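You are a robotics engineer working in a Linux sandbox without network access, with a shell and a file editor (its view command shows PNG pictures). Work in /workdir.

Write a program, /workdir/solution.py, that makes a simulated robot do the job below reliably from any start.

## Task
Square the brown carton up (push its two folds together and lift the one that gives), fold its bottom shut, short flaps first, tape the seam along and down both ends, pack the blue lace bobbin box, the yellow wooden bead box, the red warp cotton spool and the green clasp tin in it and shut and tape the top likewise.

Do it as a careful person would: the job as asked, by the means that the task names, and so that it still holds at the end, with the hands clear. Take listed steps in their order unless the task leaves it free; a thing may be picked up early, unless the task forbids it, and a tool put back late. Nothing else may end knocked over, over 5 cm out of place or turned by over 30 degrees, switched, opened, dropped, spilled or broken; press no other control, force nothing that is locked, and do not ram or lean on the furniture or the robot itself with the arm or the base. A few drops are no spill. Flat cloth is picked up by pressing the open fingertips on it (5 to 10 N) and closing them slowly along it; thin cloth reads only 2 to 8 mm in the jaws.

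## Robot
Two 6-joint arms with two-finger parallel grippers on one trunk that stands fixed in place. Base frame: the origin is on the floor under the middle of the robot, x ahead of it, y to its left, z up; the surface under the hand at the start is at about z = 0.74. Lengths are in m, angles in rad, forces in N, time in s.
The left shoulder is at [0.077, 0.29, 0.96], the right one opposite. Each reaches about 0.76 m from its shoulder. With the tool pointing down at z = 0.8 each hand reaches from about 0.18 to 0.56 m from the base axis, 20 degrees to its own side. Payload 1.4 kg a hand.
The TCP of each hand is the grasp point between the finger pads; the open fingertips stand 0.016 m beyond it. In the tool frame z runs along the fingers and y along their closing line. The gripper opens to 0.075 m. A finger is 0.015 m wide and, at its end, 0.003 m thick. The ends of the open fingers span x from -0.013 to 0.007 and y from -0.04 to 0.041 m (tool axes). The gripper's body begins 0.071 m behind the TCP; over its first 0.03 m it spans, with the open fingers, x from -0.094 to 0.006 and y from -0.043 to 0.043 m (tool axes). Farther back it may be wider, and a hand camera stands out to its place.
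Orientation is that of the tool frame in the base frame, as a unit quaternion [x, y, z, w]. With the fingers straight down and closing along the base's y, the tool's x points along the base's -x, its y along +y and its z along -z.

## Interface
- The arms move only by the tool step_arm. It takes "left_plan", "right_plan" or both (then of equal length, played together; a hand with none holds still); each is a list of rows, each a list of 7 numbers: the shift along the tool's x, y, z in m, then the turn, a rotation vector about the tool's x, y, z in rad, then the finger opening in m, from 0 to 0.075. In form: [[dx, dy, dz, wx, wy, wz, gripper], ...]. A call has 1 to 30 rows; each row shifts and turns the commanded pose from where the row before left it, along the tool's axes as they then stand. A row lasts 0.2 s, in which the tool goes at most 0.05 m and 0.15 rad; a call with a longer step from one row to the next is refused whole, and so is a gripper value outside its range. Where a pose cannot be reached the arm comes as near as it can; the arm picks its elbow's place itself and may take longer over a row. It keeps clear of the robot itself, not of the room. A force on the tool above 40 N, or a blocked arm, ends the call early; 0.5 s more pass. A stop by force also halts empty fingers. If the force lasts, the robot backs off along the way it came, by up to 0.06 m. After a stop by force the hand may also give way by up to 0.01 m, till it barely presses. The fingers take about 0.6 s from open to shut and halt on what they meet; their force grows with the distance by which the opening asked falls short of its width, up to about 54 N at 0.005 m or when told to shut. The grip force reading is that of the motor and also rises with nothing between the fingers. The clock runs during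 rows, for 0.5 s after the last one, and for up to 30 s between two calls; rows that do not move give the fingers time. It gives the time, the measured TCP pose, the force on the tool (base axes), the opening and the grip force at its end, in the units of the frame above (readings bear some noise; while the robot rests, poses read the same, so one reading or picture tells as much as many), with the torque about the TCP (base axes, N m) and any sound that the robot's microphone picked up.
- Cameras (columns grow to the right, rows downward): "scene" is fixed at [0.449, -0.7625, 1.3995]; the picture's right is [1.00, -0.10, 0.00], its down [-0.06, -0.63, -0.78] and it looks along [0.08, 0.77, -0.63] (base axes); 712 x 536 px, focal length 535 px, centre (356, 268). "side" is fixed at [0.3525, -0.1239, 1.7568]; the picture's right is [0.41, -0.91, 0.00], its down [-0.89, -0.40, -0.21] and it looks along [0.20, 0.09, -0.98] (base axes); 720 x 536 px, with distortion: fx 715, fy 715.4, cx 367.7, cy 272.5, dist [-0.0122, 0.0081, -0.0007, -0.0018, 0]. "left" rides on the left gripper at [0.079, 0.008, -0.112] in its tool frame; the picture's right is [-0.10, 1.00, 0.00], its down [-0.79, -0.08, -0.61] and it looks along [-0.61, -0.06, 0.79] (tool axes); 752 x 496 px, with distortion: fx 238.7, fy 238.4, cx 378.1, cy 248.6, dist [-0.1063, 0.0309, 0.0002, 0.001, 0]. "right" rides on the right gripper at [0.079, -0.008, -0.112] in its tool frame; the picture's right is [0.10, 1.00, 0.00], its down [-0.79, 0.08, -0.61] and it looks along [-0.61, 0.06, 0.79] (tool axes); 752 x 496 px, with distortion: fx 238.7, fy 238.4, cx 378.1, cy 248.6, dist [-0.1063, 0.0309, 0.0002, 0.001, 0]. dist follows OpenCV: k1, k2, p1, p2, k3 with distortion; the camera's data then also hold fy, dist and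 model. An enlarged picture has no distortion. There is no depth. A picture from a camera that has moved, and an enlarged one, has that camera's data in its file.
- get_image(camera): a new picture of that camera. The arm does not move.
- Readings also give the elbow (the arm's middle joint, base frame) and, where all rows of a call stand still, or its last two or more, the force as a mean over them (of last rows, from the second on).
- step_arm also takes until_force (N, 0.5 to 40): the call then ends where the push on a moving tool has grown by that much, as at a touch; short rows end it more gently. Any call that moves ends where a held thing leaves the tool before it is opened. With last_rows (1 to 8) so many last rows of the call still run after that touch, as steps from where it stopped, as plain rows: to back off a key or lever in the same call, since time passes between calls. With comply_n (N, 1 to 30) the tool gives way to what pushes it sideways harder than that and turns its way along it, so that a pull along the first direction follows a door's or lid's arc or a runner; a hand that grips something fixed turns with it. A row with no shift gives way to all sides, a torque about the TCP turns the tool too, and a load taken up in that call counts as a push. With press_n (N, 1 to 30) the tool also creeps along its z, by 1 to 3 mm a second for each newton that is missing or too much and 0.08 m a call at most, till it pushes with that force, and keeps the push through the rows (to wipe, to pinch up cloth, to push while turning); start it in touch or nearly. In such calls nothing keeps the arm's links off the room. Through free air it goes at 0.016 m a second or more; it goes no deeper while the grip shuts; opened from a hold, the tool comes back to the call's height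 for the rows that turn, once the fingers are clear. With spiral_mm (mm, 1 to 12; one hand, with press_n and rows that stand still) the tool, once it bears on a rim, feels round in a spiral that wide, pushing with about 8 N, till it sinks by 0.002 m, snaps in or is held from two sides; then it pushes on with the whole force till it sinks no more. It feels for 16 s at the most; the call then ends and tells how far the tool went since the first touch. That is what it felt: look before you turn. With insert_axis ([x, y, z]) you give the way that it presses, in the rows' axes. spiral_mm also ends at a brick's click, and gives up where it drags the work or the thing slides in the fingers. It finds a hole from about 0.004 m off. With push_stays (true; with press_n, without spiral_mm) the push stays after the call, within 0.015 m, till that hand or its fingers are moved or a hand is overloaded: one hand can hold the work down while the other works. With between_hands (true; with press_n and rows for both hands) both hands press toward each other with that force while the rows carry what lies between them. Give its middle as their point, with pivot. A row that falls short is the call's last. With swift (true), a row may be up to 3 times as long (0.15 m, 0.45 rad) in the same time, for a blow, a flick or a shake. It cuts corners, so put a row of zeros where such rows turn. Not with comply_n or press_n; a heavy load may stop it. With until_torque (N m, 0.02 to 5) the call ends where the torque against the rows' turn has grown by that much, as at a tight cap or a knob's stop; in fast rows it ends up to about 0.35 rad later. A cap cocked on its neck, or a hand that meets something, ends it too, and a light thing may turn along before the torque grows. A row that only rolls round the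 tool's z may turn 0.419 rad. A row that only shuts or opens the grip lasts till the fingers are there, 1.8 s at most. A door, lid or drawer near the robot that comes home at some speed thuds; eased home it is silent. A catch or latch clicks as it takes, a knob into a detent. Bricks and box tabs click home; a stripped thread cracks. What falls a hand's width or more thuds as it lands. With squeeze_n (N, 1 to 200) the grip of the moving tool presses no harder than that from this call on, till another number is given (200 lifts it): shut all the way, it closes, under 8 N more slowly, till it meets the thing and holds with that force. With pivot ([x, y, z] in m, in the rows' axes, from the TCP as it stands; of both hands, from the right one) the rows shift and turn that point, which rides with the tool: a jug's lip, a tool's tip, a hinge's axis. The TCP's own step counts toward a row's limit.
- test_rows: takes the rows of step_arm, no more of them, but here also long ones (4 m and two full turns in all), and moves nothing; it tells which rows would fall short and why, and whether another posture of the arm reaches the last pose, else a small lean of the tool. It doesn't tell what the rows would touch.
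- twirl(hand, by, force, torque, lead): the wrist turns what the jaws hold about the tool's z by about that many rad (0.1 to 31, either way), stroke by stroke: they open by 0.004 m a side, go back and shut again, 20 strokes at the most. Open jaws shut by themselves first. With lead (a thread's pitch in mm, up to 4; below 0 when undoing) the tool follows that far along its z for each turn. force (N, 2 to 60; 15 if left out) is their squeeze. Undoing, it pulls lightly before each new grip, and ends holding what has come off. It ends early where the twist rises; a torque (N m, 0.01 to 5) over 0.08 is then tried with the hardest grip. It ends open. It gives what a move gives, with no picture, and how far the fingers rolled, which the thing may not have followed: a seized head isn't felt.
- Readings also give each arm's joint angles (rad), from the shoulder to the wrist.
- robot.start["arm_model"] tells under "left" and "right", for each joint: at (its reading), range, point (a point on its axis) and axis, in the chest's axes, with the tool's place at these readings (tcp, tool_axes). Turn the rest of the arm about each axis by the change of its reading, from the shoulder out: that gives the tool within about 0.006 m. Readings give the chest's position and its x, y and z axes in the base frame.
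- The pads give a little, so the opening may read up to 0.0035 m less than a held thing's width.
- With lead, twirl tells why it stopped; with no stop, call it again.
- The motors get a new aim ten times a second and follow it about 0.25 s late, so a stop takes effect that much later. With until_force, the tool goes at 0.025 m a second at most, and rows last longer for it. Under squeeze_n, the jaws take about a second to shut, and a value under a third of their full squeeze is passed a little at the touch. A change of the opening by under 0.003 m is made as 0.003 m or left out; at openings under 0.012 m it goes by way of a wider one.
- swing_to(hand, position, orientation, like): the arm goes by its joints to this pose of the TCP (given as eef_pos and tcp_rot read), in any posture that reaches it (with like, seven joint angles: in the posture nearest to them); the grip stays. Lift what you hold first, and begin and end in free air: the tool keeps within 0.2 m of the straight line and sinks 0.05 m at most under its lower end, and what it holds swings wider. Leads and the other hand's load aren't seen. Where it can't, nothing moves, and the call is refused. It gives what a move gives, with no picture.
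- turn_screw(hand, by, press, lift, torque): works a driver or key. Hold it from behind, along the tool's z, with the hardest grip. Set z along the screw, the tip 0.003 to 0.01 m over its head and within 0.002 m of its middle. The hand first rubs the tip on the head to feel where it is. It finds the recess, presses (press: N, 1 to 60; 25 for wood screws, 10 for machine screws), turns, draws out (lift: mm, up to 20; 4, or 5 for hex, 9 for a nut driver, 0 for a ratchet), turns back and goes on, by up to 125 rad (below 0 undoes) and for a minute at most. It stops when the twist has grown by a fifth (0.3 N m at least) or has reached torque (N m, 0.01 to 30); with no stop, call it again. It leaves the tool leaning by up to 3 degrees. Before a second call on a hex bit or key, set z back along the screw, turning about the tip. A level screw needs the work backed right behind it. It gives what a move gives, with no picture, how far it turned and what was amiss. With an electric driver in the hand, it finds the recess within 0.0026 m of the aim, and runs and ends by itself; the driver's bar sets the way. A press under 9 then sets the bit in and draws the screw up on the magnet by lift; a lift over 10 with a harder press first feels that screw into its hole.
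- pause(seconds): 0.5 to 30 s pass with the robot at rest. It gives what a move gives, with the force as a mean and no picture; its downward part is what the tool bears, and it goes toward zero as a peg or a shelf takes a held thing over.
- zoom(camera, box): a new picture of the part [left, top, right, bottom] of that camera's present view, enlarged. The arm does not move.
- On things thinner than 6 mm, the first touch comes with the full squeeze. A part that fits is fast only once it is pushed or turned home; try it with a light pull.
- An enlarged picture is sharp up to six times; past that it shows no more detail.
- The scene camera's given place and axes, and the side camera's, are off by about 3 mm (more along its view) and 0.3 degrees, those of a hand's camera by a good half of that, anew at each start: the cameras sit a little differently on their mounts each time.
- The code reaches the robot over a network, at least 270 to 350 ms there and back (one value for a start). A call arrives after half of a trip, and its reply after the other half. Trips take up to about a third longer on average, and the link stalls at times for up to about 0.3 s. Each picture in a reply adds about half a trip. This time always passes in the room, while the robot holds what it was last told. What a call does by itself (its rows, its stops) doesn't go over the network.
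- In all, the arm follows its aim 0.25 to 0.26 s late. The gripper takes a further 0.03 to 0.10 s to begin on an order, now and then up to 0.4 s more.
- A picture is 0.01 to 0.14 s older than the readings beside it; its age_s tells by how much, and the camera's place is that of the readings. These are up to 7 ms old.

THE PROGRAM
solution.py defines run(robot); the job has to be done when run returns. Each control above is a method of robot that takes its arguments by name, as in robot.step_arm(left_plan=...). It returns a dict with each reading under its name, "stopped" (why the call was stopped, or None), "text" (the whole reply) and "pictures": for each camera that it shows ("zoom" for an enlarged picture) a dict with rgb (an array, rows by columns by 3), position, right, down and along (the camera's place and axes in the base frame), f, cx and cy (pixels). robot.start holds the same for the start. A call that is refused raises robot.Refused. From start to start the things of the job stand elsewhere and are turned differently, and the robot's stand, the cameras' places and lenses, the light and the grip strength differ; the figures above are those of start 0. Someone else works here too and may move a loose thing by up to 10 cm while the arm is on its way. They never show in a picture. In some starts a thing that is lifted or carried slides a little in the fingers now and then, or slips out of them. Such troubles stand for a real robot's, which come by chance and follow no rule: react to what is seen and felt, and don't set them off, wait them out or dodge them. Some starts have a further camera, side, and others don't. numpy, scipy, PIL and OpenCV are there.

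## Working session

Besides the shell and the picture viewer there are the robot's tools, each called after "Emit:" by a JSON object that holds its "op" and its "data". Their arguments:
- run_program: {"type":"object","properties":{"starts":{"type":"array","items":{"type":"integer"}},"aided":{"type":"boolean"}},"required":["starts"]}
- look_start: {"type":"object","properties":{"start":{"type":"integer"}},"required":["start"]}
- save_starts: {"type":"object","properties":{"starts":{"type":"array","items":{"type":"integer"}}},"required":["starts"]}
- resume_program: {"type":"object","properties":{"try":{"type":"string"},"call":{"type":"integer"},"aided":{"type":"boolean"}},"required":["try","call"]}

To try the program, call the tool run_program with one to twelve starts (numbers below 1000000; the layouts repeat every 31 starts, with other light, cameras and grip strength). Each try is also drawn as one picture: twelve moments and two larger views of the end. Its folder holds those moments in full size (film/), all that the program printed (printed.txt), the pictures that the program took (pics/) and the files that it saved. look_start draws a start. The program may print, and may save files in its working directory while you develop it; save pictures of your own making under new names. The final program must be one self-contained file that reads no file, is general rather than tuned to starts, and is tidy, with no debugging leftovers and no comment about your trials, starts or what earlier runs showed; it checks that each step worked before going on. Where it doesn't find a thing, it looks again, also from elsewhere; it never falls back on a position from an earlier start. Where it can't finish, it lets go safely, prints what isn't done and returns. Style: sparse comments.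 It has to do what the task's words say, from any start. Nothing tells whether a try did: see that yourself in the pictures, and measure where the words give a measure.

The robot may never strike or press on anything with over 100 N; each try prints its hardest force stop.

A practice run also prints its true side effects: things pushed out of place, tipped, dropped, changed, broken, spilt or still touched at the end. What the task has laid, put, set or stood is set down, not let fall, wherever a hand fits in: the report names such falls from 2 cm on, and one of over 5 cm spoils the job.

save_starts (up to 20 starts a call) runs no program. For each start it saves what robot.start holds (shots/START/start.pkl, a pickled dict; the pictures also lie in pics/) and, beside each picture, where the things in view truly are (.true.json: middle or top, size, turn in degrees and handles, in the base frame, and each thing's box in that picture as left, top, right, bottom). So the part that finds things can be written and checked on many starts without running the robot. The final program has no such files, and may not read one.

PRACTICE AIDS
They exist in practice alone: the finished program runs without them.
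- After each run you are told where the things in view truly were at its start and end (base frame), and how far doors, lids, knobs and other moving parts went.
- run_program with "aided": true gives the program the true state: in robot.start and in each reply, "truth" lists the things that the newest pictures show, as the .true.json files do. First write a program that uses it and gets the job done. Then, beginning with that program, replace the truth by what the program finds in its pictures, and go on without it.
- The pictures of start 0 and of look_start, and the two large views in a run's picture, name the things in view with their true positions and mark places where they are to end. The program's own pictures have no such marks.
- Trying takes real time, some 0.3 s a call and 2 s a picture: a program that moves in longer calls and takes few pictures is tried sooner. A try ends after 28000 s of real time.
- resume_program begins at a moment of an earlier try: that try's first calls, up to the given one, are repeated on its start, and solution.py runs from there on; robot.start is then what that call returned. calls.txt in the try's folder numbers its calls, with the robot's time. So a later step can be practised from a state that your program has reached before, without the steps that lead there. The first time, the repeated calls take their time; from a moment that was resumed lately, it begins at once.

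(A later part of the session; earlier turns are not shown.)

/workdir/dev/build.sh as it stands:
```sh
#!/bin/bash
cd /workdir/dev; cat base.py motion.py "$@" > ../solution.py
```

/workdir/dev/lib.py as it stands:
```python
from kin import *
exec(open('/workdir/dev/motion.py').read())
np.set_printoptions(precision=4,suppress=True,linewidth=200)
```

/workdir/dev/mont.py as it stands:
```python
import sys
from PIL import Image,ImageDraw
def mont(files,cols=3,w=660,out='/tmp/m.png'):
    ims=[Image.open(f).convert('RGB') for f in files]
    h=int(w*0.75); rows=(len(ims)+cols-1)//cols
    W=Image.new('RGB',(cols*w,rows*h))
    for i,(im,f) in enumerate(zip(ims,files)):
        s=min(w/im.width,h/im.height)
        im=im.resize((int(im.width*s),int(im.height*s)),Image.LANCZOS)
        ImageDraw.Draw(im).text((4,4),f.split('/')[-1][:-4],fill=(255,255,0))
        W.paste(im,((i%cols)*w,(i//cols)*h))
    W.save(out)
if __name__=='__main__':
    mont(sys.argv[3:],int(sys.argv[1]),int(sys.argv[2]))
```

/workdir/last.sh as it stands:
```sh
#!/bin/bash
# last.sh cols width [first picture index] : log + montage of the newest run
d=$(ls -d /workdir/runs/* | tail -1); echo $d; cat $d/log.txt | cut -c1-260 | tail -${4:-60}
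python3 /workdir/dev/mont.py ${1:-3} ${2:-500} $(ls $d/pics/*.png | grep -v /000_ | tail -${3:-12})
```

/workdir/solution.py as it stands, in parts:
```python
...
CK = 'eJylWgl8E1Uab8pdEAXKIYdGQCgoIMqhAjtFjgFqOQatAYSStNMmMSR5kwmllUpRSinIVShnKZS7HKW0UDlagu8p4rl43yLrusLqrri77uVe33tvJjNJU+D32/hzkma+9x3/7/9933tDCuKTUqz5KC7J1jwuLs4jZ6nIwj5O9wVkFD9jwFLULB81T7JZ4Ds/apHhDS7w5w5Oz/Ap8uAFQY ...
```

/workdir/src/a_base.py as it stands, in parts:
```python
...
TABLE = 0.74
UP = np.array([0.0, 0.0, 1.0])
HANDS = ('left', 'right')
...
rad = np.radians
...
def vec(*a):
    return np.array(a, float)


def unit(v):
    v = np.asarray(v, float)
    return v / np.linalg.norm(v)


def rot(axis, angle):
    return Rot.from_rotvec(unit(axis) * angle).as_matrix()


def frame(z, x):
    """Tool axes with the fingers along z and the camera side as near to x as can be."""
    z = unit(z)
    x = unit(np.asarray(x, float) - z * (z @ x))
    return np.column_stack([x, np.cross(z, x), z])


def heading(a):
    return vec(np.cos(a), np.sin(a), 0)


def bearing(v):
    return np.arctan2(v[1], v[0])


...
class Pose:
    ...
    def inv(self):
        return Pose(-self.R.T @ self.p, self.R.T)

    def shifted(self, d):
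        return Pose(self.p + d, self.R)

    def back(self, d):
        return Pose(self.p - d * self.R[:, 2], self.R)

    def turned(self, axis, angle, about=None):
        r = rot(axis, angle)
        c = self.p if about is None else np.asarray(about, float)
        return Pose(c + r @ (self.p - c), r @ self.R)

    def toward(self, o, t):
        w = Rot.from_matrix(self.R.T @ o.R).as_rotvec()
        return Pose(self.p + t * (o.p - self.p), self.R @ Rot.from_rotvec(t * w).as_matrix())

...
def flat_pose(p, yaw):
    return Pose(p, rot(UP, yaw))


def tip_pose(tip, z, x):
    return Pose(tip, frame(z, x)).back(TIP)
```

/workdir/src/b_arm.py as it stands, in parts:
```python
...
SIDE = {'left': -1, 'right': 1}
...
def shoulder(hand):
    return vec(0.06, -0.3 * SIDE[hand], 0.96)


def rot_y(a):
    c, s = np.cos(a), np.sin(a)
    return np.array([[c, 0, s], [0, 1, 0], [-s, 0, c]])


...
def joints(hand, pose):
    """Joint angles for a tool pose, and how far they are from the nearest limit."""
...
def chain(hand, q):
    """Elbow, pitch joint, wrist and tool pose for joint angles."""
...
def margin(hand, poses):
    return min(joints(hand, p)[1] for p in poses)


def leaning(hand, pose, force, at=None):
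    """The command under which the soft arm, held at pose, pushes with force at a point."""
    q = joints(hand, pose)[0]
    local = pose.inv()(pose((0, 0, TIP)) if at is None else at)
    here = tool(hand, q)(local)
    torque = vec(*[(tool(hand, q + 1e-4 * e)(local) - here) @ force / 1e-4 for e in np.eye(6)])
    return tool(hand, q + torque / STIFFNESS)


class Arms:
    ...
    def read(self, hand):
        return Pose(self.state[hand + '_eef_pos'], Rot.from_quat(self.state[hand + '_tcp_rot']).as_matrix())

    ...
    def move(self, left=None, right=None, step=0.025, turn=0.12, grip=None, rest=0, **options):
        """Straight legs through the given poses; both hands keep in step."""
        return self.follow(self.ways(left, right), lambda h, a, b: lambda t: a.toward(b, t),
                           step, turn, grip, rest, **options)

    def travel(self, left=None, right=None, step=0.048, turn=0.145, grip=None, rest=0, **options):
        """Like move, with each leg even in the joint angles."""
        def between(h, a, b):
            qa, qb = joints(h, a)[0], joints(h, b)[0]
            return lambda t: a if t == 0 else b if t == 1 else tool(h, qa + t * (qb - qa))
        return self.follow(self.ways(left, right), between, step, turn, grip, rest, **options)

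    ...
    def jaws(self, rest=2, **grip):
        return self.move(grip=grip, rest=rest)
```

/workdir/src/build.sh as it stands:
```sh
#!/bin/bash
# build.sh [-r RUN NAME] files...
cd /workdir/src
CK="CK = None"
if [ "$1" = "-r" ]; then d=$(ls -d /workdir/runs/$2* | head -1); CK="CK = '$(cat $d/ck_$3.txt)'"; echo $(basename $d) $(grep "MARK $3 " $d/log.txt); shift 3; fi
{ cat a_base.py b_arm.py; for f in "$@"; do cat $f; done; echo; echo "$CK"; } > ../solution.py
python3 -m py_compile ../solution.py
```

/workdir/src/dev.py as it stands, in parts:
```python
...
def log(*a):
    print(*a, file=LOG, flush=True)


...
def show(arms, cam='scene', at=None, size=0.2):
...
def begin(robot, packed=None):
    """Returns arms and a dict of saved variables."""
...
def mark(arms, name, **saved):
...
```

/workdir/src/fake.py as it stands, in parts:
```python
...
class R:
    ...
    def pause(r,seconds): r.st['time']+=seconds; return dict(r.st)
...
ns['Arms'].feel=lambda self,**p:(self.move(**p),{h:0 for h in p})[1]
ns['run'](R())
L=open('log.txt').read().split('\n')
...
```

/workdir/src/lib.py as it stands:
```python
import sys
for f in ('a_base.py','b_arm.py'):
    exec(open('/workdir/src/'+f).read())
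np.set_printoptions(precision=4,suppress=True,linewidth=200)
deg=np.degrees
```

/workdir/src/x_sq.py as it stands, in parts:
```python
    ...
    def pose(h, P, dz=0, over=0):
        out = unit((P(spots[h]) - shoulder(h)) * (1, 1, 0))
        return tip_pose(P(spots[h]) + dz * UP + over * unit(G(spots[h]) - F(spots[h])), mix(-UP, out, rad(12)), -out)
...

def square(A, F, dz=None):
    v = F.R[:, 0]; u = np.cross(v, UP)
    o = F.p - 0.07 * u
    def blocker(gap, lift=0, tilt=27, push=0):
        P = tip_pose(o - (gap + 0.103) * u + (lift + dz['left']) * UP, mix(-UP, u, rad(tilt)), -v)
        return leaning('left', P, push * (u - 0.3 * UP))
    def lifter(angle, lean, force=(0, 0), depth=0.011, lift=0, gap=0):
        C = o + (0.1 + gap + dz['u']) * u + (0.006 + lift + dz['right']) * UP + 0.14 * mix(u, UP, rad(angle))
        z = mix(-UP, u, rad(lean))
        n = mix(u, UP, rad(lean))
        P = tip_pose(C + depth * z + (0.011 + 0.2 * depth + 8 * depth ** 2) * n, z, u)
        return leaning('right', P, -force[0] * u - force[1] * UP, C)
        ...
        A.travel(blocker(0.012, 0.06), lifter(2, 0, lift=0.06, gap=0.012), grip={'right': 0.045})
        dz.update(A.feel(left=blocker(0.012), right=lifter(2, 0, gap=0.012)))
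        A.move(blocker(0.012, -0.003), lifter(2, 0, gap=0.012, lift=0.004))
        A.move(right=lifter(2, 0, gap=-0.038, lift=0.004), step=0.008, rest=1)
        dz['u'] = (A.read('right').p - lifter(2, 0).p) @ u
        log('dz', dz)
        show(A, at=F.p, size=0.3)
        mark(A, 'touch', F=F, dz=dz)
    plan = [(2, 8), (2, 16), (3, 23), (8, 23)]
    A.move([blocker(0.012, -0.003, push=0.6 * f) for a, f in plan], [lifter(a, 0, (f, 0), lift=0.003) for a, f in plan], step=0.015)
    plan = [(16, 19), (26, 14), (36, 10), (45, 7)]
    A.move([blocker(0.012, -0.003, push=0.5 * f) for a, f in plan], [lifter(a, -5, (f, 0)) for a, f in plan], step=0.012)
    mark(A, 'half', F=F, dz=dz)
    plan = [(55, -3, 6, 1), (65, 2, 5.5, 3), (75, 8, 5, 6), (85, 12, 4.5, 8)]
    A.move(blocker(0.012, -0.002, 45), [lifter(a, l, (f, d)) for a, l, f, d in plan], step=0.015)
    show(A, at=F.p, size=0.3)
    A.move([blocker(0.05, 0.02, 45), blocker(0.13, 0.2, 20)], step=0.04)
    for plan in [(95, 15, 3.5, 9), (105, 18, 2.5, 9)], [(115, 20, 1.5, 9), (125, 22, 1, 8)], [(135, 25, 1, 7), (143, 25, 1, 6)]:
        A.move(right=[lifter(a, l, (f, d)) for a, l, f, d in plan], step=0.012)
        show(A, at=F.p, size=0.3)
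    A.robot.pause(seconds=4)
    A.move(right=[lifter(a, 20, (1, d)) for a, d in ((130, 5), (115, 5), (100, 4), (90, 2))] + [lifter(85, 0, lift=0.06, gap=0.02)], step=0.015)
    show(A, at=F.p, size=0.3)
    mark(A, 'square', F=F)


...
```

```bash
cd /workdir/src; cp x_box.py x_clamp.py; cat > x_box.py <<'E'
def roll_path(a, b, corners, clear=0.012):
    """From level pose a to level pose b, tipping forward on the way; corners are (ahead, up) from the middle."""
    path = [a]
    for t in np.linspace(0, 1, 15):
        P = a.toward(b, t) * Pose((0, 0, 0), rot_y(np.pi / 2 * t))
        low = min((P.R @ (x, 0, z))[2] for x, z in corners)
        path.append(Pose((*P.p[:2], TABLE - low + clear * min(1, 3 * t)), P.R))
    return path + [Pose(b.p, path[-1].R)]


def stand_up(A, a, b):
    """Pinches the upper near flap of the lying carton and stands the carton with that end up."""
    path = roll_path(a, b, [(x, z) for x in (-0.125, 0.125) for z in (-0.073, 0.073)], 0.025)
    hinge = (-0.052, 0, 0.0715)
    def poses(along, slant, bend):
        z = heading(slant)
        g = Pose((-0.09, along, 0.0715), frame(z, np.cross(UP, z)))
        bent = [g.turned((0, 1, 0), bend * max(0, 1 - k / 6), hinge) for k in range(len(path))]
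        entry = a * Pose(g.p, bent[0].R)
        return [entry.back(0.07), entry] + [p * g for p, g in zip(path, bent)]
    options = [(along, rad(s), rad(bend)) for along, s in ((0.03, -40), (0.015, -45), (0, -50), (-0.02, -55), (-0.04, -55)) for bend in (15, 20, 25, 30)]
    best = max(options, key=lambda o: min(margin('left', poses(*o)), rad(20)) - 0.1 * o[2])
    way = poses(*best)
    log('pinch', best[0], np.degrees(best[1:]), np.degrees(margin('left', way)))
    A.travel(left=[way[0].shifted(0.06 * UP), way[0]], grip={'left': 0.07})
    A.move(left=way[1], step=0.02)
    show(A, at=a.p, size=0.3)
    A.move(left=way[2], grip={'left': 0}, step=0.008, rest=3)
    show(A, at=a.p, size=0.3)
    A.move(left=way[3:11], step=0.03)
    show(A, at=a.p, size=0.3)
    A.move(left=way[11:-1], step=0.03)
    show(A, at=a.p, size=0.3)
    A.move(left=way[-1], step=0.008, rest=1)
    show(A, at=a.p, size=0.3)
    A.jaws(left=0.04)
    A.move(left=way[-1].back(0.03).shifted(0.04 * UP))
    show(A, at=a.p, size=0.3)


def run(robot):
    A, S = begin(robot, CK)
    t = A.robot.truth['brown carton']
    a = flat_pose((*t['centre'][:2], TABLE + 0.073), rad(t['yaw'] + 90))
    b = flat_pose((0.45, -0.15, TABLE + 0.124), rad(30))
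    A.travel(right=Pose((0.3, -0.42, 0.95), frame((0.4, 0, -1), (-1, 0, 0))))
    stand_up(A, a, b)
    mark(A, 'stood', b=b)
E
./build.sh -r 024 square dev.py x_box.py; python3 fake.py 24; grep pinch /tmp/fake/log.txt
```

```text
024_start24 == MARK square call 32
== MARK stood call 48
#48 t23 r [300 -420 950] e[0 -0 -0|0 -0 0] F[0 -1 -0] o45.0 ['']
pinch -0.02 [-55.  25.] 15.8231656070878
```

Emit:
{"op": "resume_program", "data": {"try": "024_start24", "call": 32, "aided": true}}

```text
start 24: the program ran to its end; ended at 81 s after 16 calls; force stops 0; side effects: none; picture: runs/026_start24/film.png
truly, at the start (base frame, m): brown carton middle [0.395, -0.1, 0.741], turned -90.0 degrees; blue lace bobbin box middle [0.352, 0.221, 0.754], turned -176.0 degrees; brown carton inside top [0.35, -0.1, 0.813], turned -90.0 degrees; yellow wooden bead box middle [0.601, 0.135, 0.758], turned -154.0 degrees; red warp cotton spool middle [0.259, 0.109, 0.761], turned -59.0 degrees; green clasp tin middle [0.489, 0.201, 0.757], turned -168.0 degrees; brown carton left bottom flap middle [0.313, -0.07, 0.747], turned to 0.0 degrees (shut 90.0, open 0.0); brown carton front bottom flap middle [0.31, -0.1, 0.741], turned to 0.0 degrees (shut 90.0, open 0.0); brown carton left wall middle [0.395, -0.07, 0.747], turned to 2.0 degrees (shut 90.0, open 0.0); brown carton back bottom flap middle [0.309, -0.24, 0.75], turned to 0.0 degrees (shut 90.0, open 0.0); brown carton back wall middle [0.395, -0.24, 0.75], turned to 178.0 degrees (shut 90.0, open 0.0); brown carton left top flap middle [0.477, -0.07, 0.747], turned to 0.0 degrees (shut 90.0, open 0.0); brown carton front top flap middle [0.48, -0.1, 0.741], turned to 0.0 degrees (shut 90.0, open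 0.0); brown carton back top flap middle [0.48, -0.24, 0.75], turned to 0.0 degrees (shut 90.0, open 0.0); red tape gun middle [0.414, -0.486, 0.769], turned 10.0 degrees; door lever middle [0.089, 0.522, 1.021], turned to -0.0 degrees (shut 0.0, open 40.0)
truly, at the end (base frame, m): brown carton middle [0.45, -0.086, 0.741], turned -83.0 degrees; blue lace bobbin box middle [0.352, 0.221, 0.754], turned -176.0 degrees; yellow wooden bead box middle [0.601, 0.135, 0.758], turned -154.0 degrees; red warp cotton spool middle [0.259, 0.109, 0.761], turned -59.0 degrees; green clasp tin middle [0.489, 0.201, 0.757], turned -168.0 degrees; brown carton back top flap middle [0.544, -0.143, 0.867], turned to 0.0 degrees (shut 90.0, open 0.0); brown carton back wall middle [0.459, -0.154, 0.867], turned to 119.3 degrees (shut 90.0, open 0.0); brown carton back bottom flap middle [0.375, -0.165, 0.866], turned to 1.6 degrees (shut 90.0, open 0.0); brown carton left top flap middle [0.523, -0.009, 0.805], turned to 0.0 degrees (shut 90.0, open 0.0); brown carton left wall middle [0.442, -0.019, 0.805], turned to 60.7 degrees (shut 90.0, open 0.0); brown carton right top flap middle [0.549, -0.21, 0.803], turned to -0.0 degrees (shut 90.0, open 0.0); brown carton right wall middle [0.468, -0.221, 0.803], turned to 60.7 degrees (shut 90.0, open 0.0); red tape gun middle [0.414, -0.486, 0.769], turned 10.0 degrees; brown carton left bottom flap middle [0.361, -0.03, 0.805], turned to 0.4 degrees (shut 90.0, open 0.0); brown carton front top flap middle [0.535, -0.075, 0.742], turned to 0.2 degrees (shut 90.0, open 0.0); brown carton right bottom flap middle [0.387, -0.231, 0.803], turned to 0.0 degrees (shut 90.0, open 0.0)
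truly, parts that move: brown carton left bottom flap turns from 90 (shut) to 0 (open) degrees: 0 at the start, 0 to 0.4 on the way, 0.4 at the end; brown carton front bottom flap turns from 90 (shut) to 0 (open) degrees: 0 at the start, 0 to 2.5 on the way, 1.2 at the end; brown carton left wall turns from 90 (shut) to 0 (open) degrees: 2 at the start, 2 to 91.2 on the way, 60.7 at the end; brown carton back bottom flap turns from 90 (shut) to 0 (open) degrees: 0 at the start, 0 to 2.6 on the way, 1.6 at the end; brown carton back wall turns from 90 (shut) to 0 (open) degrees: 178 at the start, 88.8 to 178 on the way, 119.3 at the end; brown carton left top flap turns from 90 (shut) to 0 (open) degrees: 0 at the start, 0 to 0 on the way, 0 at the end; brown carton front top flap turns from 90 (shut) to 0 (open) degrees: 0 at the start, 0 to 0.2 on the way, 0.2 at the end; brown carton back top flap turns from 90 (shut) to 0 (open) degrees: 0 at the start, 0 to 0 on the way, 0 at the end
```

```bash
cd /workdir; ./last.sh 3 450 6 40
```

```text
/workdir/runs/026_start24
#33 t58 r [299 -420 950] e[-1 -0 0|-0 0 0] F[0 0 0] o45.0 
pinch -0.02 [-55.  25.] 15.8231656070878
#34 t63 l [312 -48 915] e[-0 -3 13|-3 -1 -1] F[-0 -1 4] o70.2 
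#35 t65 l [347 -103 888] e[-3 -1 4|-1 0 -1] F[-2 2 3] o70.2 
   PIC36 bb=2 bt=0 bw=140 fb=1 ft=0 lb=0 lt=0 lw=40 rb=0 rw=40 carton[0.45, -0.086, 0.741] -83.0 0
#37 t67 l [352 -101 902] e[-1 0 2|-1 0 -0] F[0 -2 -2] o0.0 
   PIC38 bb=2 bt=0 bw=119 fb=1 ft=0 lb=0 lt=0 lw=61 rb=0 rt=-0 rw=61 carton[0.45, -0.086, 0.741] -83.0 0
#39 t70 l [437 -136 1022] e[-1 1 2|-1 -0 -0] F[-3 4 -1] o0.0 
   PIC40 bb=2 bt=0 bw=119 fb=1 lb=0 lt=0 lw=61 rb=0 rt=-0 rw=61 carton[0.45, -0.086, 0.741] -83.0 0 pe gun[0.414, -0.486, 0.769] 10.0 0
#41 t73 l [523 -131 984] e[1 0 5|-1 -1 -0] F[-1 1 -0] o0.0 
   PIC42 bb=2 bt=0 bw=119 ft=0 lb=0 lt=0 lw=61 rb=0 rt=-0 rw=61 carton[0.45, -0.086, 0.741] -83.0 0 pe gun[0.414, -0.486, 0.769] 10.0 0
#43 t76 l [520 -130 954] e[-2 2 0|0 -0 -0] F[3 -2 0] o0.0 
   PIC44 bb=2 bt=0 bw=119 ft=0 lb=0 lt=0 lw=61 rb=0 rt=-0 rw=61 carton[0.45, -0.086, 0.741] -83.0 0 pe gun[0.414, -0.486, 0.769] 10.0 0
#45 t78 l [520 -130 954] e[-2 2 -0|-0 0 -0] F[4 -2 0] o40.0 
#46 t80 l [509 -109 1010] e[-0 1 -1|-1 0 0] F[1 -1 -0] o40.0 
   PIC47 bb=2 bt=0 bw=119 ft=0 lb=0 lt=0 lw=61 rb=0 rt=-0 rw=61 carton[0.45, -0.086, 0.741] -83.0 0 pe gun[0.414, -0.486, 0.769] 10.0 0
#48 t81 r [300 -420 950] e[-0 -0 0|-0 0 0] F[-0 -1 0] o45.0 
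== MARK stood call 48
```

View /tmp/m.png

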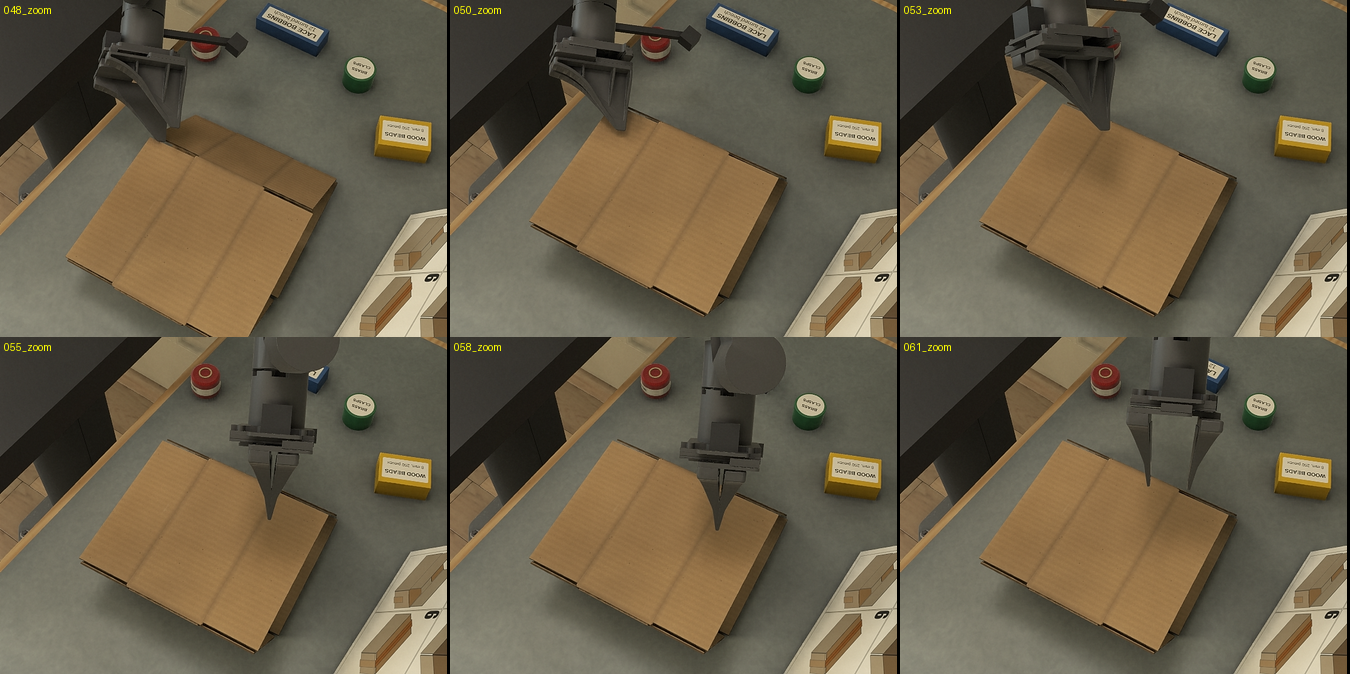

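```bash
cd /workdir/src; sed -i 's/return \[entry.back(0.07), entry\]/return [entry.back(0.04).shifted(-0.055 * a.R[:, 0]), entry]/' x_box.py; sed -i 's/way\[0\].shifted(0.06 \* UP), way\[0\]\]/way[0].shifted(0.09 * UP), way[0]]/' x_box.py; ./build.sh -r 024 square dev.py x_box.py; python3 fake.py 24; grep pinch /tmp/fake/log.txt
```

```text
024_start24 == MARK square call 32
== MARK stood call 48
#48 t23 r [300 -420 950] e[0 -0 -0|0 -0 0] F[0 -1 -0] o45.0 ['']
pinch -0.02 [-55.  25.] 15.8231656070878
```

Emit:
{"op": "resume_program", "data": {"try": "024_start24", "call": 32, "aided": true}}

```text
start 24: the program ran to its end; ended at 81 s after 16 calls; force stops 0; side effects: none; picture: runs/027_start24/film.png
truly, at the start (base frame, m): brown carton middle [0.395, -0.1, 0.741], turned -90.0 degrees; blue lace bobbin box middle [0.352, 0.221, 0.754], turned -176.0 degrees; brown carton inside top [0.35, -0.1, 0.813], turned -90.0 degrees; yellow wooden bead box middle [0.601, 0.135, 0.758], turned -154.0 degrees; red warp cotton spool middle [0.259, 0.109, 0.761], turned -59.0 degrees; green clasp tin middle [0.489, 0.201, 0.757], turned -168.0 degrees; brown carton left bottom flap middle [0.313, -0.07, 0.747], turned to 0.0 degrees (shut 90.0, open 0.0); brown carton front bottom flap middle [0.31, -0.1, 0.741], turned to 0.0 degrees (shut 90.0, open 0.0); brown carton left wall middle [0.395, -0.07, 0.747], turned to 2.0 degrees (shut 90.0, open 0.0); brown carton back bottom flap middle [0.309, -0.24, 0.75], turned to 0.0 degrees (shut 90.0, open 0.0); brown carton back wall middle [0.395, -0.24, 0.75], turned to 178.0 degrees (shut 90.0, open 0.0); brown carton left top flap middle [0.477, -0.07, 0.747], turned to 0.0 degrees (shut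 90.0, open 0.0); brown carton front top flap middle [0.48, -0.1, 0.741], turned to 0.0 degrees (shut 90.0, open 0.0); brown carton back top flap middle [0.48, -0.24, 0.75], turned to 0.0 degrees (shut 90.0, open 0.0); red tape gun middle [0.414, -0.486, 0.769], turned 10.0 degrees; door lever middle [0.089, 0.522, 1.021], turned to -0.0 degrees (shut 0.0, open 40.0)
truly, at the end (base frame, m): brown carton middle [0.416, -0.198, 0.86], turned -36.0 degrees; blue lace bobbin box middle [0.352, 0.221, 0.754], turned -176.0 degrees; brown carton inside top [0.457, -0.14, 0.905], turned -36.0 degrees; yellow wooden bead box middle [0.601, 0.135, 0.758], turned -154.0 degrees; red warp cotton spool middle [0.259, 0.109, 0.761], turned -59.0 degrees; green clasp tin middle [0.489, 0.201, 0.757], turned -168.0 degrees; brown carton back bottom flap middle [0.532, -0.115, 0.946], turned to 1.1 degrees (shut 90.0, open 0.0); brown carton right bottom flap middle [0.556, -0.216, 0.942], turned to -0.3 degrees (shut 90.0, open 0.0); brown carton left bottom flap middle [0.392, -0.097, 0.942], turned to 0.0 degrees (shut 90.0, open 0.0); brown carton back wall middle [0.532, -0.115, 0.86], turned to 109.3 degrees (shut 90.0, open 0.0); brown carton front bottom flap middle [0.416, -0.197, 0.946], turned to 1.3 degrees (shut 90.0, open 0.0); brown carton right wall middle [0.556, -0.216, 0.86], turned to 70.7 degrees (shut 90.0, open 0.0); brown carton left wall middle [0.392, -0.097, 0.86], turned to 70.7 degrees (shut 90.0, open 0.0); brown carton back top flap middle [0.532, -0.115, 0.775], turned to -0.1 degrees (shut 90.0, open 0.0); red tape gun middle [0.414, -0.486, 0.769], turned 10.0 degrees; brown carton right top flap middle [0.556, -0.216, 0.778], turned to -0.0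 degrees (shut 90.0, open 0.0)
truly, parts that move: brown carton left bottom flap turns from 90 (shut) to 0 (open) degrees: 0 at the start, 0 to 0 on the way, 0 at the end; brown carton front bottom flap turns from 90 (shut) to 0 (open) degrees: 0 at the start, 0 to 1.3 on the way, 1.3 at the end; brown carton left wall turns from 90 (shut) to 0 (open) degrees: 2 at the start, 2 to 91.2 on the way, 70.7 at the end; brown carton back bottom flap turns from 90 (shut) to 0 (open) degrees: 0 at the start, -1.4 to 9.1 on the way, 1.1 at the end; brown carton back wall turns from 90 (shut) to 0 (open) degrees: 178 at the start, 88.8 to 178 on the way, 109.3 at the end; brown carton left top flap turns from 90 (shut) to 0 (open) degrees: 0 at the start, 0 to 0 on the way, 0 at the end; brown carton front top flap turns from 90 (shut) to 0 (open) degrees: 0 at the start, 0 to 10.6 on the way, 1.2 at the end; brown carton back top flap turns from 90 (shut) to 0 (open) degrees: 0 at the start, -0.1 to 0 on the way, -0.1 at the end
```

```bash
cd /workdir; ./last.sh 3 450 6 40
```

```text
/workdir/runs/027_start24
#33 t58 r [300 -420 949] e[-0 -0 -1|-0 0 0] F[3 -1 1] o45.0 
pinch -0.02 [-55.  25.] 15.8231656070878
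#34 t63 l [272 -70 897] e[-2 0 3|-1 1 -0] F[-0 0 -0] o70.5 
#35 t65 l [348 -100 888] e[-1 1 4|-1 0 0] F[-2 2 1] o70.5 
   PIC36 bb=0 bt=0 bw=95 fb=1 ft=0 lb=0 lt=0 lw=85 rb=0 rt=-0 rw=85 carton[0.439, -0.08, 0.741] -88.0 0
#37 t68 l [354 -102 908] e[1 -0 7|-0 -2 -0] F[0 -1 0] o33.3 
   PIC38 bb=-1 bt=0 bw=102 fb=1 ft=0 lb=0 lt=0 lw=78 rb=0 rt=-0 rw=78 carton[0.443, -0.076, 0.754] -85.0 7
#39 t71 l [436 -135 1018] e[-2 3 -1|0 0 0] F[-4 4 -2] o32.2 
   PIC40 bb=0 bt=0 bw=105 fb=1 lb=0 lt=0 lw=75 rb=0 rt=-0 rw=75 carton[0.431, -0.125, 0.844] -62.0 36
#41 t74 l [522 -130 983] e[0 2 3|-0 -1 -0] F[-7 5 -3] o32.2 
   PIC42 bb=-0 bt=0 bw=105 fb=1 lb=0 lt=0 lw=75 rb=0 rt=-0 rw=75 carton[0.427, -0.178, 0.858] -40.0 76
#43 t76 l [525 -132 963] e[3 -1 9|-1 -1 0] F[4 -2 4] o32.2 
   PIC44 bb=9 bt=0 bw=109 fb=1 ft=11 lb=0 lw=71 rb=-0 rt=-0 rw=71 carton[0.419, -0.18, 0.858] -41.0 85
#45 t78 l [523 -131 960] e[1 0 6|-1 -1 -0] F[-0 1 0] o40.3 
#46 t80 l [509 -110 1010] e[-1 0 -1|-0 0 0] F[2 -2 -2] o40.3 
   PIC47 bb=1 bt=-0 bw=109 fb=1 lb=0 lw=71 rb=-0 rt=-0 rw=71 carton[0.416, -0.198, 0.86] -36.0 90 pe gun[0.414, -0.486, 0.769] 10.0 0
#48 t81 r [300 -420 950] e[-0 -0 -0|-0 0 0] F[1 -1 0] o45.0 
== MARK stood call 48
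```

View /tmp/m.png

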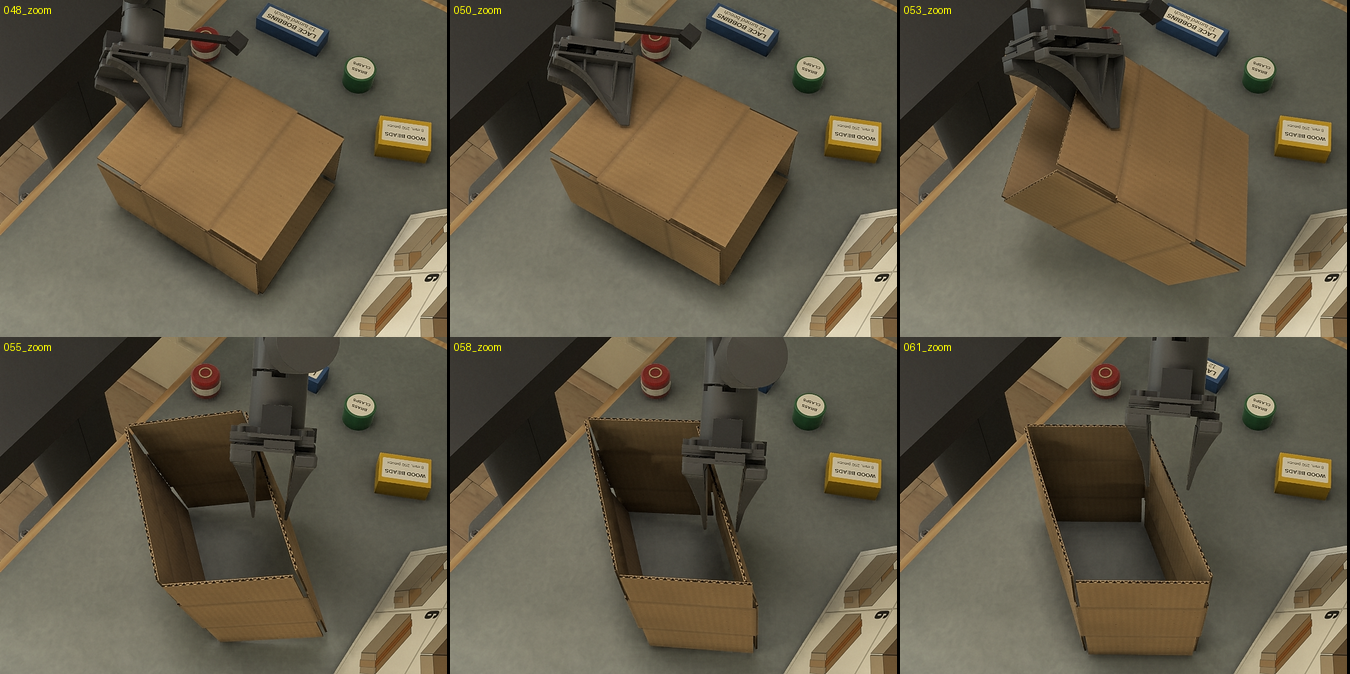

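```bash
cd /workdir/src; cat > c_geo.py <<'E'


# ---------------------------------------------------------------- room for the hands

def hand_balls(opening=0.0):
    """The hand as balls (x, y, z, radius) in the tool frame."""
    balls = []
    for s in (-1, 1):
        y = s * opening / 2
        balls += [(x, y + s * r, z, r) for z, r, xs in ((0.013, 0.002, (0.005, -0.011)), (-0.005, 0.004, (0.003, -0.013)),
                                                        (-0.025, 0.006, (0.001, -0.022)), (-0.045, 0.007, (0, -0.02, -0.04)),
                                                        (-0.063, 0.008, (-0.001, -0.035, -0.07))) for x in xs]
        balls += [(x, s * 0.031, -0.085, 0.013) for x in (-0.006, -0.044, -0.082)]
    balls += [(x, 0, -0.085, 0.013) for x in (-0.006, -0.082)]
    balls += [(-0.044, 0, z, 0.033) for z in (-0.115, -0.14)] + [(-0.044, 0, -0.17, 0.045)]
    balls += [(0.079, 0, -0.112, 0.02), (0.05, 0, -0.12, 0.008), (0.025, 0, -0.127, 0.008), (0, 0, -0.133, 0.008)]
    return np.array(balls)


def placed(pose, balls):
    return np.column_stack([pose(balls[:, :3]), balls[:, 3]])


def arm_balls(hand, pose, opening=0.0):
    elbow, knuckle, wrist, _ = chain(hand, joints(hand, pose)[0])
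    links = [(*(knuckle + t * (elbow - knuckle)), 0.042) for t in np.linspace(0, 1, 5)] + [(*(knuckle + wrist) / 2, 0.045)]
    return np.vstack([placed(pose, hand_balls(opening)), links])


def clear_of_box(balls, pose, half):
    d = np.abs(pose.inv()(balls[:, :3])) - half
    return (np.linalg.norm(np.maximum(d, 0), axis=1) + np.minimum(d.max(axis=1), 0) - balls[:, 3]).min()


def clear_of_balls(a, b):
    return (np.linalg.norm(a[:, None, :3] - b[None, :, :3], axis=2) - a[:, None, 3] - b[None, :, 3]).min()
E
sed -i "s/('a_base.py','b_arm.py')/('a_base.py','b_arm.py','c_geo.py')/" lib.py; sed -i 's/cat a_base.py b_arm.py;/cat a_base.py b_arm.py c_geo.py;/' build.sh
cat > /tmp/s5.py <<'E'
import sys; sys.path.insert(0,'/workdir/src')
from lib import *
import itertools
def short_pose(h,th,tin,tac,roll,ac,r=0.05):
    s=-SIDE[h]
    d=vec(0,-s*np.sin(th),np.cos(th)); m=vec(0,s*np.cos(th),np.sin(th))
    z=unit(vec(np.tan(tac),-s*np.tan(tin),-1))
    return tip_pose(vec(ac,s*0.1015,-0.003)+r*d+0.004*m,z,heading(roll))
def flap(s,th):
    R=rot((1,0,0),s*th); return Pose(vec(0,s*0.1015,-0.003)+R@vec(0,0,0.035),R),vec(0.067,0.0015,0.035)
for c,T in (((0.46,-0.14),110),((0.46,-0.14),125),((0.46,-0.14),140)):
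  B=flat_pose((*c,0.91),rad(T-90))
  for h in HANDS:
    s=-SIDE[h]; res=[]
    for tin,tac,roll,ac in itertools.product((10,20,30),(-15,0,10,20,30),range(0,360,30),(-0.03,0,0.015,0.03)):
        ths=rad(vec(0,90,135))
        P=[short_pose(h,t,rad(tin),rad(tac),rad(roll),ac) for t in ths]
        m=margin(h,[B*p for p in P])
        if m<rad(8): continue
        cl=1;mid=1
        for t,p in zip(ths[1:],P[1:]):
            b=placed(p,hand_balls())
            cl=min(cl,*[clear_of_box(b,Pose((x,0,-0.015),np.eye(3)),vec(0.0015,0.1,0.085)) for x in(-0.0715,0.0715)], clear_of_box(b[hand_balls()[:,2]<-0.02],*flap(s,t)))
            mid=min(mid,(s*b[:,1]-b[:,3]).min())
        res.append((min(m/rad(20),cl/0.015,(mid+0.01)/0.025),deg(m),cl*1000,mid*1000,tin,tac,roll,ac))
    res.sort(reverse=True)
    for r in res[:3]: print(T,h,np.round(r,2))
E
python3 /tmp/s5.py
```

```text
110 left [  0.62  12.43  11.74  23.73  10.    30.   180.     0.  ]
110 left [  0.56  15.98   8.41   9.24  10.    20.   210.     0.  ]
110 left [  0.54  14.98   8.1   11.94  20.    20.   150.     0.  ]
110 right [  0.78  39.47  11.74  23.73  10.    30.   180.     0.  ]
110 right [  0.72  22.44  10.73  24.83  10.    20.   180.     0.  ]
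110 right [  0.56  22.67   8.41   9.24  10.    20.   150.     0.  ]
125 left [  0.54  12.29   8.1   11.94  20.    20.   150.     0.  ]
125 left [  0.54  24.24   8.09  43.78  20.    10.   180.    -0.03]
125 left [  0.52  15.75   7.76  43.37  20.   -15.     0.     0.02]
125 right [  0.78  28.99  11.74  23.73  10.    30.   180.     0.  ]
125 right [  0.49   9.86  10.73  24.83  10.    20.   180.     0.  ]
125 right [  0.48  20.7    7.26   9.21  20.    30.   210.     0.02]
140 left [  0.54  15.48   8.09  43.78  20.    10.   180.    -0.03]
140 left [  0.52  25.4    7.76  43.37  20.   -15.     0.     0.03]
140 left [  0.52  24.74   7.76  43.37  20.   -15.     0.     0.02]
140 right [  0.52  10.47  11.74  23.73  10.    30.   180.     0.  ]
140 right [ -0.12  12.24  -0.71 -13.1   10.    30.   210.     0.03]
140 right [ -0.15   8.71   0.07 -13.66  20.    30.   240.     0.02]
```

```bash
cd /workdir/src; python3 - <<'E'
s=open('x_sq.py').read()
s=s[:s.index('def run(robot)')]
s=s.replace("""    plan = [(2, 8), (2, 16), (3, 23), (8, 23)]
    A.move([blocker(0.012, -0.003, push=0.6 * f) for a, f in plan], [lifter(a, 0, (f, 0), lift=0.003) for a, f in plan], step=0.015)
    plan = [(16, 19), (26, 14), (36, 10), (45, 7)]
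    A.move([blocker(0.012, -0.003, push=0.5 * f) for a, f in plan], [lifter(a, -5, (f, 0)) for a, f in plan], step=0.012)
    mark(A, 'half', F=F, dz=dz)
""","""    if not half:
        plan = [(2, 8), (2, 16), (3, 23), (8, 23)]
        A.move([blocker(0.012, -0.003, push=0.6 * f) for a, f in plan], [lifter(a, 0, (f, 0), lift=0.003) for a, f in plan], step=0.015)
        plan = [(16, 19), (26, 14), (36, 10), (45, 7)]
        A.move([blocker(0.012, -0.003, push=0.5 * f) for a, f in plan], [lifter(a, -5, (f, 0)) for a, f in plan], step=0.012)
        mark(A, 'half', F=F, dz=dz)
""").replace("def square(A, F, dz=None):","def square(A, F, dz=None, half=False):")
a=s.index("    plan = [(55, -3"); 
s=s[:a]+'''    plan = [(55, -3, 6, 1), (65, 2, 5.5, 3), (75, 8, 5, 6), (85, 12, 4.5, 8)]
    A.move(blocker(0.012, -0.002, 45), [lifter(a, l, (f, d)) for a, l, f, d in plan], step=0.015)
    A.move([blocker(0.05, 0.02, 45), blocker(0.13, 0.2, 20)], step=0.04)
    plan = [(95, 15, 3.5, 9), (105, 18, 2.5, 9), (115, 20, 1.5, 9), (125, 20, 1, 8), (134, 20, 1, 9)]
    A.move(right=[lifter(a, l, (f, d)) for a, l, f, d in plan], step=0.012)
    A.robot.pause(seconds=25)
    show(A, at=F.p, size=0.3)
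    A.move(right=[lifter(a, 20, (1, d)) for a, d in ((130, 5), (115, 5), (100, 4), (90, 2))] + [lifter(85, 0, lift=0.06, gap=0.02)], step=0.015)
    show(A, at=F.p, size=0.3)


'''
open('x_sq.py','w').write(s)

s=open('x_box.py').read()
s=s[:s.index('def stand_up')]+'''def stand_up(A, a, b):
    """Pinches the upper near flap of the lying carton and stands the carton with that end up."""
    corners = [(x, z) for x in (-0.125, 0.125) for z in (-0.073, 0.073)]
    def poses(along, slant, start):
        z = heading(slant)
        g = Pose((-0.097, along, 0.0715), frame(z, np.cross(UP, z)))
        tipped = a * Pose((0, 0, 0), np.eye(3)).turned((0, 1, 0), start, (0.12, 0, -0.073))
        way = []
        for t in np.linspace(0, 1, 13)[1:]:
            P = flat_pose(tipped.p, a.yaw).toward(b, t) * Pose((0, 0, 0), rot_y(start + t * (np.pi / 2 - start)))
            low = min((P.R @ (x, 0, z))[2] for x, z in corners)
            way.append(Pose((*P.p[:2], TABLE - low + 0.02 * min(1, 3 * t)), P.R) * g)
        entry = Pose(a(g.p), (tipped * g).R)
        return [entry.back(0.04).shifted(-0.05 * a.R[:, 0]), entry, tipped * g] + way + [way[-1].shifted(-0.02 * UP)]
    options = [(along, rad(s), rad(t)) for along, s in ((0.03, -35), (0.02, -42), (0, -50)) for t in (10, 15, 20, 25, 30)]
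    best = max(options, key=lambda o: min(margin('left', poses(*o)), rad(15)) - 0.1 * o[2])
    way = poses(*best)
    log('pinch', best[0], np.degrees(best[1:]), np.degrees(margin('left', way)))
    A.travel(left=[way[0].shifted(0.09 * UP), way[0]], grip={'left': 0.07})
    A.move(left=way[1], step=0.02)
    show(A, at=a.p, size=0.3)
    A.move(left=way[1].toward(way[2], 0.6), grip={'left': 0.035}, step=0.015)
    A.move(left=way[2], grip={'left': 0.02}, step=0.015)
    A.jaws(left=0)
    show(A, at=a.p, size=0.3)
    A.move(left=way[3:-1], step=0.03)
    show(A, at=a.p, size=0.3)
    A.move(left=way[-1], step=0.008, rest=1)
    A.jaws(left=0.03)
    A.move(left=way[-1].back(0.03).shifted(0.04 * UP))
    show(A, at=a.p, size=0.3)


def standing_truth(A, rim):
    t = A.robot.truth
    l, r = [vec(*t[f'brown carton {n} wall']['centre']) for n in HANDS]
    return flat_pose((*(l + r)[:2] / 2, rim), bearing(l - r) - np.pi / 2)


def short_flap(hand, angle):
    s = -SIDE[hand]
    return Pose((0, s * 0.1015, -0.003), rot((1, 0, 0), s * angle))


def short_pose(hand, angle, inward, across, roll, offset, gap=0.004):
    s = -SIDE[hand]
    return tip_pose(short_flap(hand, angle)((offset, s * gap, 0.05)), (np.tan(across), -s * np.tan(inward), -1), heading(roll))


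def fold_short(A, B):
    balls = hand_balls()
    style = {}
    for h in HANDS:
        def score(o):
            poses = [short_pose(h, rad(a), *o) for a in (0, 90, 135)]
            m = margin(h, [B * p for p in poses]) / rad(20)
            for a, p in zip((90, 135), poses[1:]):
                if m < 0.3:
                    break
                b = placed(p, balls)
                m = min(m, *[clear_of_box(b, flat_pose((x, 0, -0.015), 0), (0.0015, 0.1, 0.085)) / 0.015 for x in (-0.0715, 0.0715)],
                        clear_of_box(b[balls[:, 2] < -0.02], short_flap(h, rad(a)) * flat_pose((0, 0, 0.035), 0), (0.067, 0.0015, 0.035)) / 0.008,
                        (-SIDE[h] * b[:, 1] - b[:, 3]).min() / 0.025 + 0.4)
            return m
        style[h] = max(((rad(i), rad(a), rad(r), o) for i in (10, 15, 20) for a in (-15, 0, 10, 20, 25, 30) for r in range(0, 360, 15) for o in (-0.03, -0.015, 0, 0.015, 0.03)), key=score)
        log(h, 'short', score(style[h]), np.degrees(style[h][:3]), style[h][3])
    at = lambda h, a, gap=0.004: B * short_pose(h, rad(a), *style[h], gap)
    A.travel(*[at(h, 0, 0.035).shifted(0.06 * UP) for h in HANDS], grip={'left': 0, 'right': 0})
    A.move(*[at(h, 0, 0.035) for h in HANDS])
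    for angles in (0, 15, 30), (45, 60), (75, 90), (105, 120, 135):
        A.move(*[[at(h, a) for a in angles] for h in HANDS], step=0.01)
        show(A, at=B.p, size=0.25)
    A.robot.pause(seconds=4)
    A.move(*[[at(h, a) for a in (120, 105, 90, 75)] + [at(h, 75).shifted(0.1 * UP)] for h in HANDS], step=0.015)
    show(A, at=B.p, size=0.25)


def run(robot):
    A, S = begin(robot, CK)
    square(A, S['F'], S['dz'], True)
    t = A.robot.truth['brown carton']
    a = flat_pose((*t['centre'][:2], TABLE + 0.073), rad(t['yaw'] + 90))
    b = flat_pose((0.45, -0.15, TABLE + 0.124), rad(25))
    A.travel(right=Pose((0.3, -0.42, 0.95), frame((0.4, 0, -1), (-1, 0, 0))))
    mark(A, 'square')
    stand_up(A, a, b)
    mark(A, 'stood')
    fold_short(A, standing_truth(A, 0.91) if A.robot.truth['brown carton']['tilt'] > 45 else flat_pose((0.45, -0.15, 0.91), rad(25)))
    mark(A, 'short')
'''
open('x_box.py','w').write(s)
E
./build.sh -r 024 half dev.py x_sq.py x_box.py; sed -i "s/^ns\['run'\](R())/if len(sys.argv)>2: exec(sys.argv[2],ns)\nns['run'](R())/" fake.py; time python3 fake.py 24; grep -E "pinch|short" /tmp/fake/log.txt
```

```text
024_start24 == MARK half call 19
== MARK square call 27
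== MARK stood call 41
   !!MARGIN right 0.8 row 11 [ -2.  38.  41.  87.  73. -24.]
   !!MARGIN left -7.4 row 10 [47. 54. 14. 90. 93. 73.]
== MARK short call 55
#55 t81 r [456 -210 1039] e[0 0 -0|0 0 0] F[0 -1 -0] o0.0 ['']
pinch 0 [-50.  20.] 8.127202218113034
left short 1.010919080566019 [ 20.  10. 180.] -0.03
right short 0.9045823661366182 [ 10.  20. 180.] -0.015
== MARK short call 55
real	0m1.695s
user	0m1.830s
sys	0m0.060s
```

```bash
cd /workdir/src; python3 - <<'E'
s=open('b_arm.py').read()
s=s.replace("def leaning(","""def eased(hand, pose):
    \"\"\"The pose, pitched as little as it takes to lie well within reach.\"\"\"
    across = np.cross(UP, pose.p - shoulder(hand))
    options = [pose.turned(across, rad(a)) for a in sorted(range(-60, 61, 3), key=abs)]
    return max(options, key=lambda p: min(joints(hand, p)[1], rad(6)))


def leaning(""")
open('b_arm.py','w').write(s)
s=open('x_box.py').read()
s=s.replace("at(h, 0, 0.035).shifted(0.06 * UP)","eased(h, at(h, 0, 0.035).shifted(0.05 * UP))").replace("[at(h, 75).shifted(0.1 * UP)]","[eased(h, at(h, 75).shifted(d * UP)) for d in (0.04, 0.09)]")
open('x_box.py','w').write(s)
E
./build.sh -r 024 half dev.py x_sq.py x_box.py; python3 fake.py 24
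```

```text
024_start24 == MARK half call 19
== MARK square call 27
== MARK stood call 41
== MARK short call 55
#55 t81 r [456 -210 1029] e[0 0 0|0 -0 0] F[0 -1 -0] o0.0 ['']
```

Emit:
{"op": "resume_program", "data": {"try": "024_start24", "call": 19, "aided": true}}

```text
start 24: the program ran to its end; ended at 123 s after 36 calls; force stops 0; side effects: carton back bottom is still touched; picture: runs/028_start24/film.png
truly, at the start (base frame, m): brown carton middle [0.395, -0.1, 0.741], turned -90.0 degrees; blue lace bobbin box middle [0.352, 0.221, 0.754], turned -176.0 degrees; brown carton inside top [0.35, -0.1, 0.813], turned -90.0 degrees; yellow wooden bead box middle [0.601, 0.135, 0.758], turned -154.0 degrees; red warp cotton spool middle [0.259, 0.109, 0.761], turned -59.0 degrees; green clasp tin middle [0.489, 0.201, 0.757], turned -168.0 degrees; brown carton left bottom flap middle [0.313, -0.07, 0.747], turned to 0.0 degrees (shut 90.0, open 0.0); brown carton front bottom flap middle [0.31, -0.1, 0.741], turned to 0.0 degrees (shut 90.0, open 0.0); brown carton left wall middle [0.395, -0.07, 0.747], turned to 2.0 degrees (shut 90.0, open 0.0); brown carton back bottom flap middle [0.309, -0.24, 0.75], turned to 0.0 degrees (shut 90.0, open 0.0); brown carton back wall middle [0.395, -0.24, 0.75], turned to 178.0 degrees (shut 90.0, open 0.0); brown carton left top flap middle [0.477, -0.07, 0.747], turned to 0.0 degrees (shut 90.0, open 0.0); brown carton front top flap middle [0.48, -0.1, 0.741], turned to 0.0 degrees (shut 90.0, open 0.0); brown carton back top flap middle [0.48, -0.24, 0.75], turned to 0.0 degrees (shut 90.0, open 0.0); red tape gun middle [0.414, -0.486, 0.769], turned 10.0 degrees; door lever middle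 [0.089, 0.522, 1.021], turned to -0.0 degrees (shut 0.0, open 40.0)
truly, at the end (base frame, m): brown carton middle [0.417, -0.191, 0.883], turned 42.0 degrees; blue lace bobbin box middle [0.352, 0.221, 0.754], turned -176.0 degrees; brown carton inside top [0.437, -0.128, 0.935], turned 42.0 degrees; yellow wooden bead box middle [0.601, 0.135, 0.758], turned -154.0 degrees; red warp cotton spool middle [0.259, 0.109, 0.761], turned -59.0 degrees; green clasp tin middle [0.489, 0.201, 0.757], turned -168.0 degrees; brown carton back bottom flap middle [0.44, -0.051, 0.995], turned to -33.4 degrees (shut 90.0, open 0.0); brown carton back wall middle [0.378, -0.067, 0.944], turned to 86.4 degrees (shut 90.0, open 0.0); brown carton left bottom flap middle [0.415, -0.176, 1.035], turned to -1.0 degrees (shut 90.0, open 0.0); brown carton front bottom flap middle [0.488, -0.192, 0.931], turned to 1.4 degrees (shut 90.0, open 0.0); brown carton left wall middle [0.347, -0.175, 0.989], turned to 93.6 degrees (shut 90.0, open 0.0); brown carton back top flap middle [0.306, -0.06, 0.9], turned to -12.2 degrees (shut 90.0, open 0.0); brown carton right bottom flap middle [0.516, -0.085, 0.883], turned to 0.0 degrees (shut 90.0, open 0.0); brown carton left top flap middle [0.278, -0.174, 0.944], turned to -0.3 degrees (shut 90.0, open 0.0); brown carton right wall middle [0.448, -0.084, 0.838], turned to 93.6 degrees (shut 90.0, open 0.0); brown carton front top flap middle [0.345, -0.19, 0.837], turned to 1.4 degrees (shut 90.0, open 0.0)
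truly, parts that move: brown carton left bottom flap turns from 90 (shut) to 0 (open) degrees: 0 at the start, -6 to 0.8 on the way, -1 at the end; brown carton front bottom flap turns from 90 (shut) to 0 (open) degrees: 0 at the start, 0 to 3.3 on the way, 1.4 at the end; brown carton left wall turns from 90 (shut) to 0 (open) degrees: 2 at the start, 2 to 135 on the way, 93.6 at the end; brown carton back bottom flap turns from 90 (shut) to 0 (open) degrees: 0 at the start, -58.4 to 3.9 on the way, -33.4 at the end; brown carton back wall turns from 90 (shut) to 0 (open) degrees: 178 at the start, 45 to 178 on the way, 86.4 at the end; brown carton left top flap turns from 90 (shut) to 0 (open) degrees: 0 at the start, -0.3 to 0 on the way, -0.3 at the end; brown carton front top flap turns from 90 (shut) to 0 (open) degrees: 0 at the start, 0 to 5 on the way, 1.4 at the end; brown carton back top flap turns from 90 (shut) to 0 (open) degrees: 0 at the start, -22.7 to 0 on the way, -12.2 at the end
```

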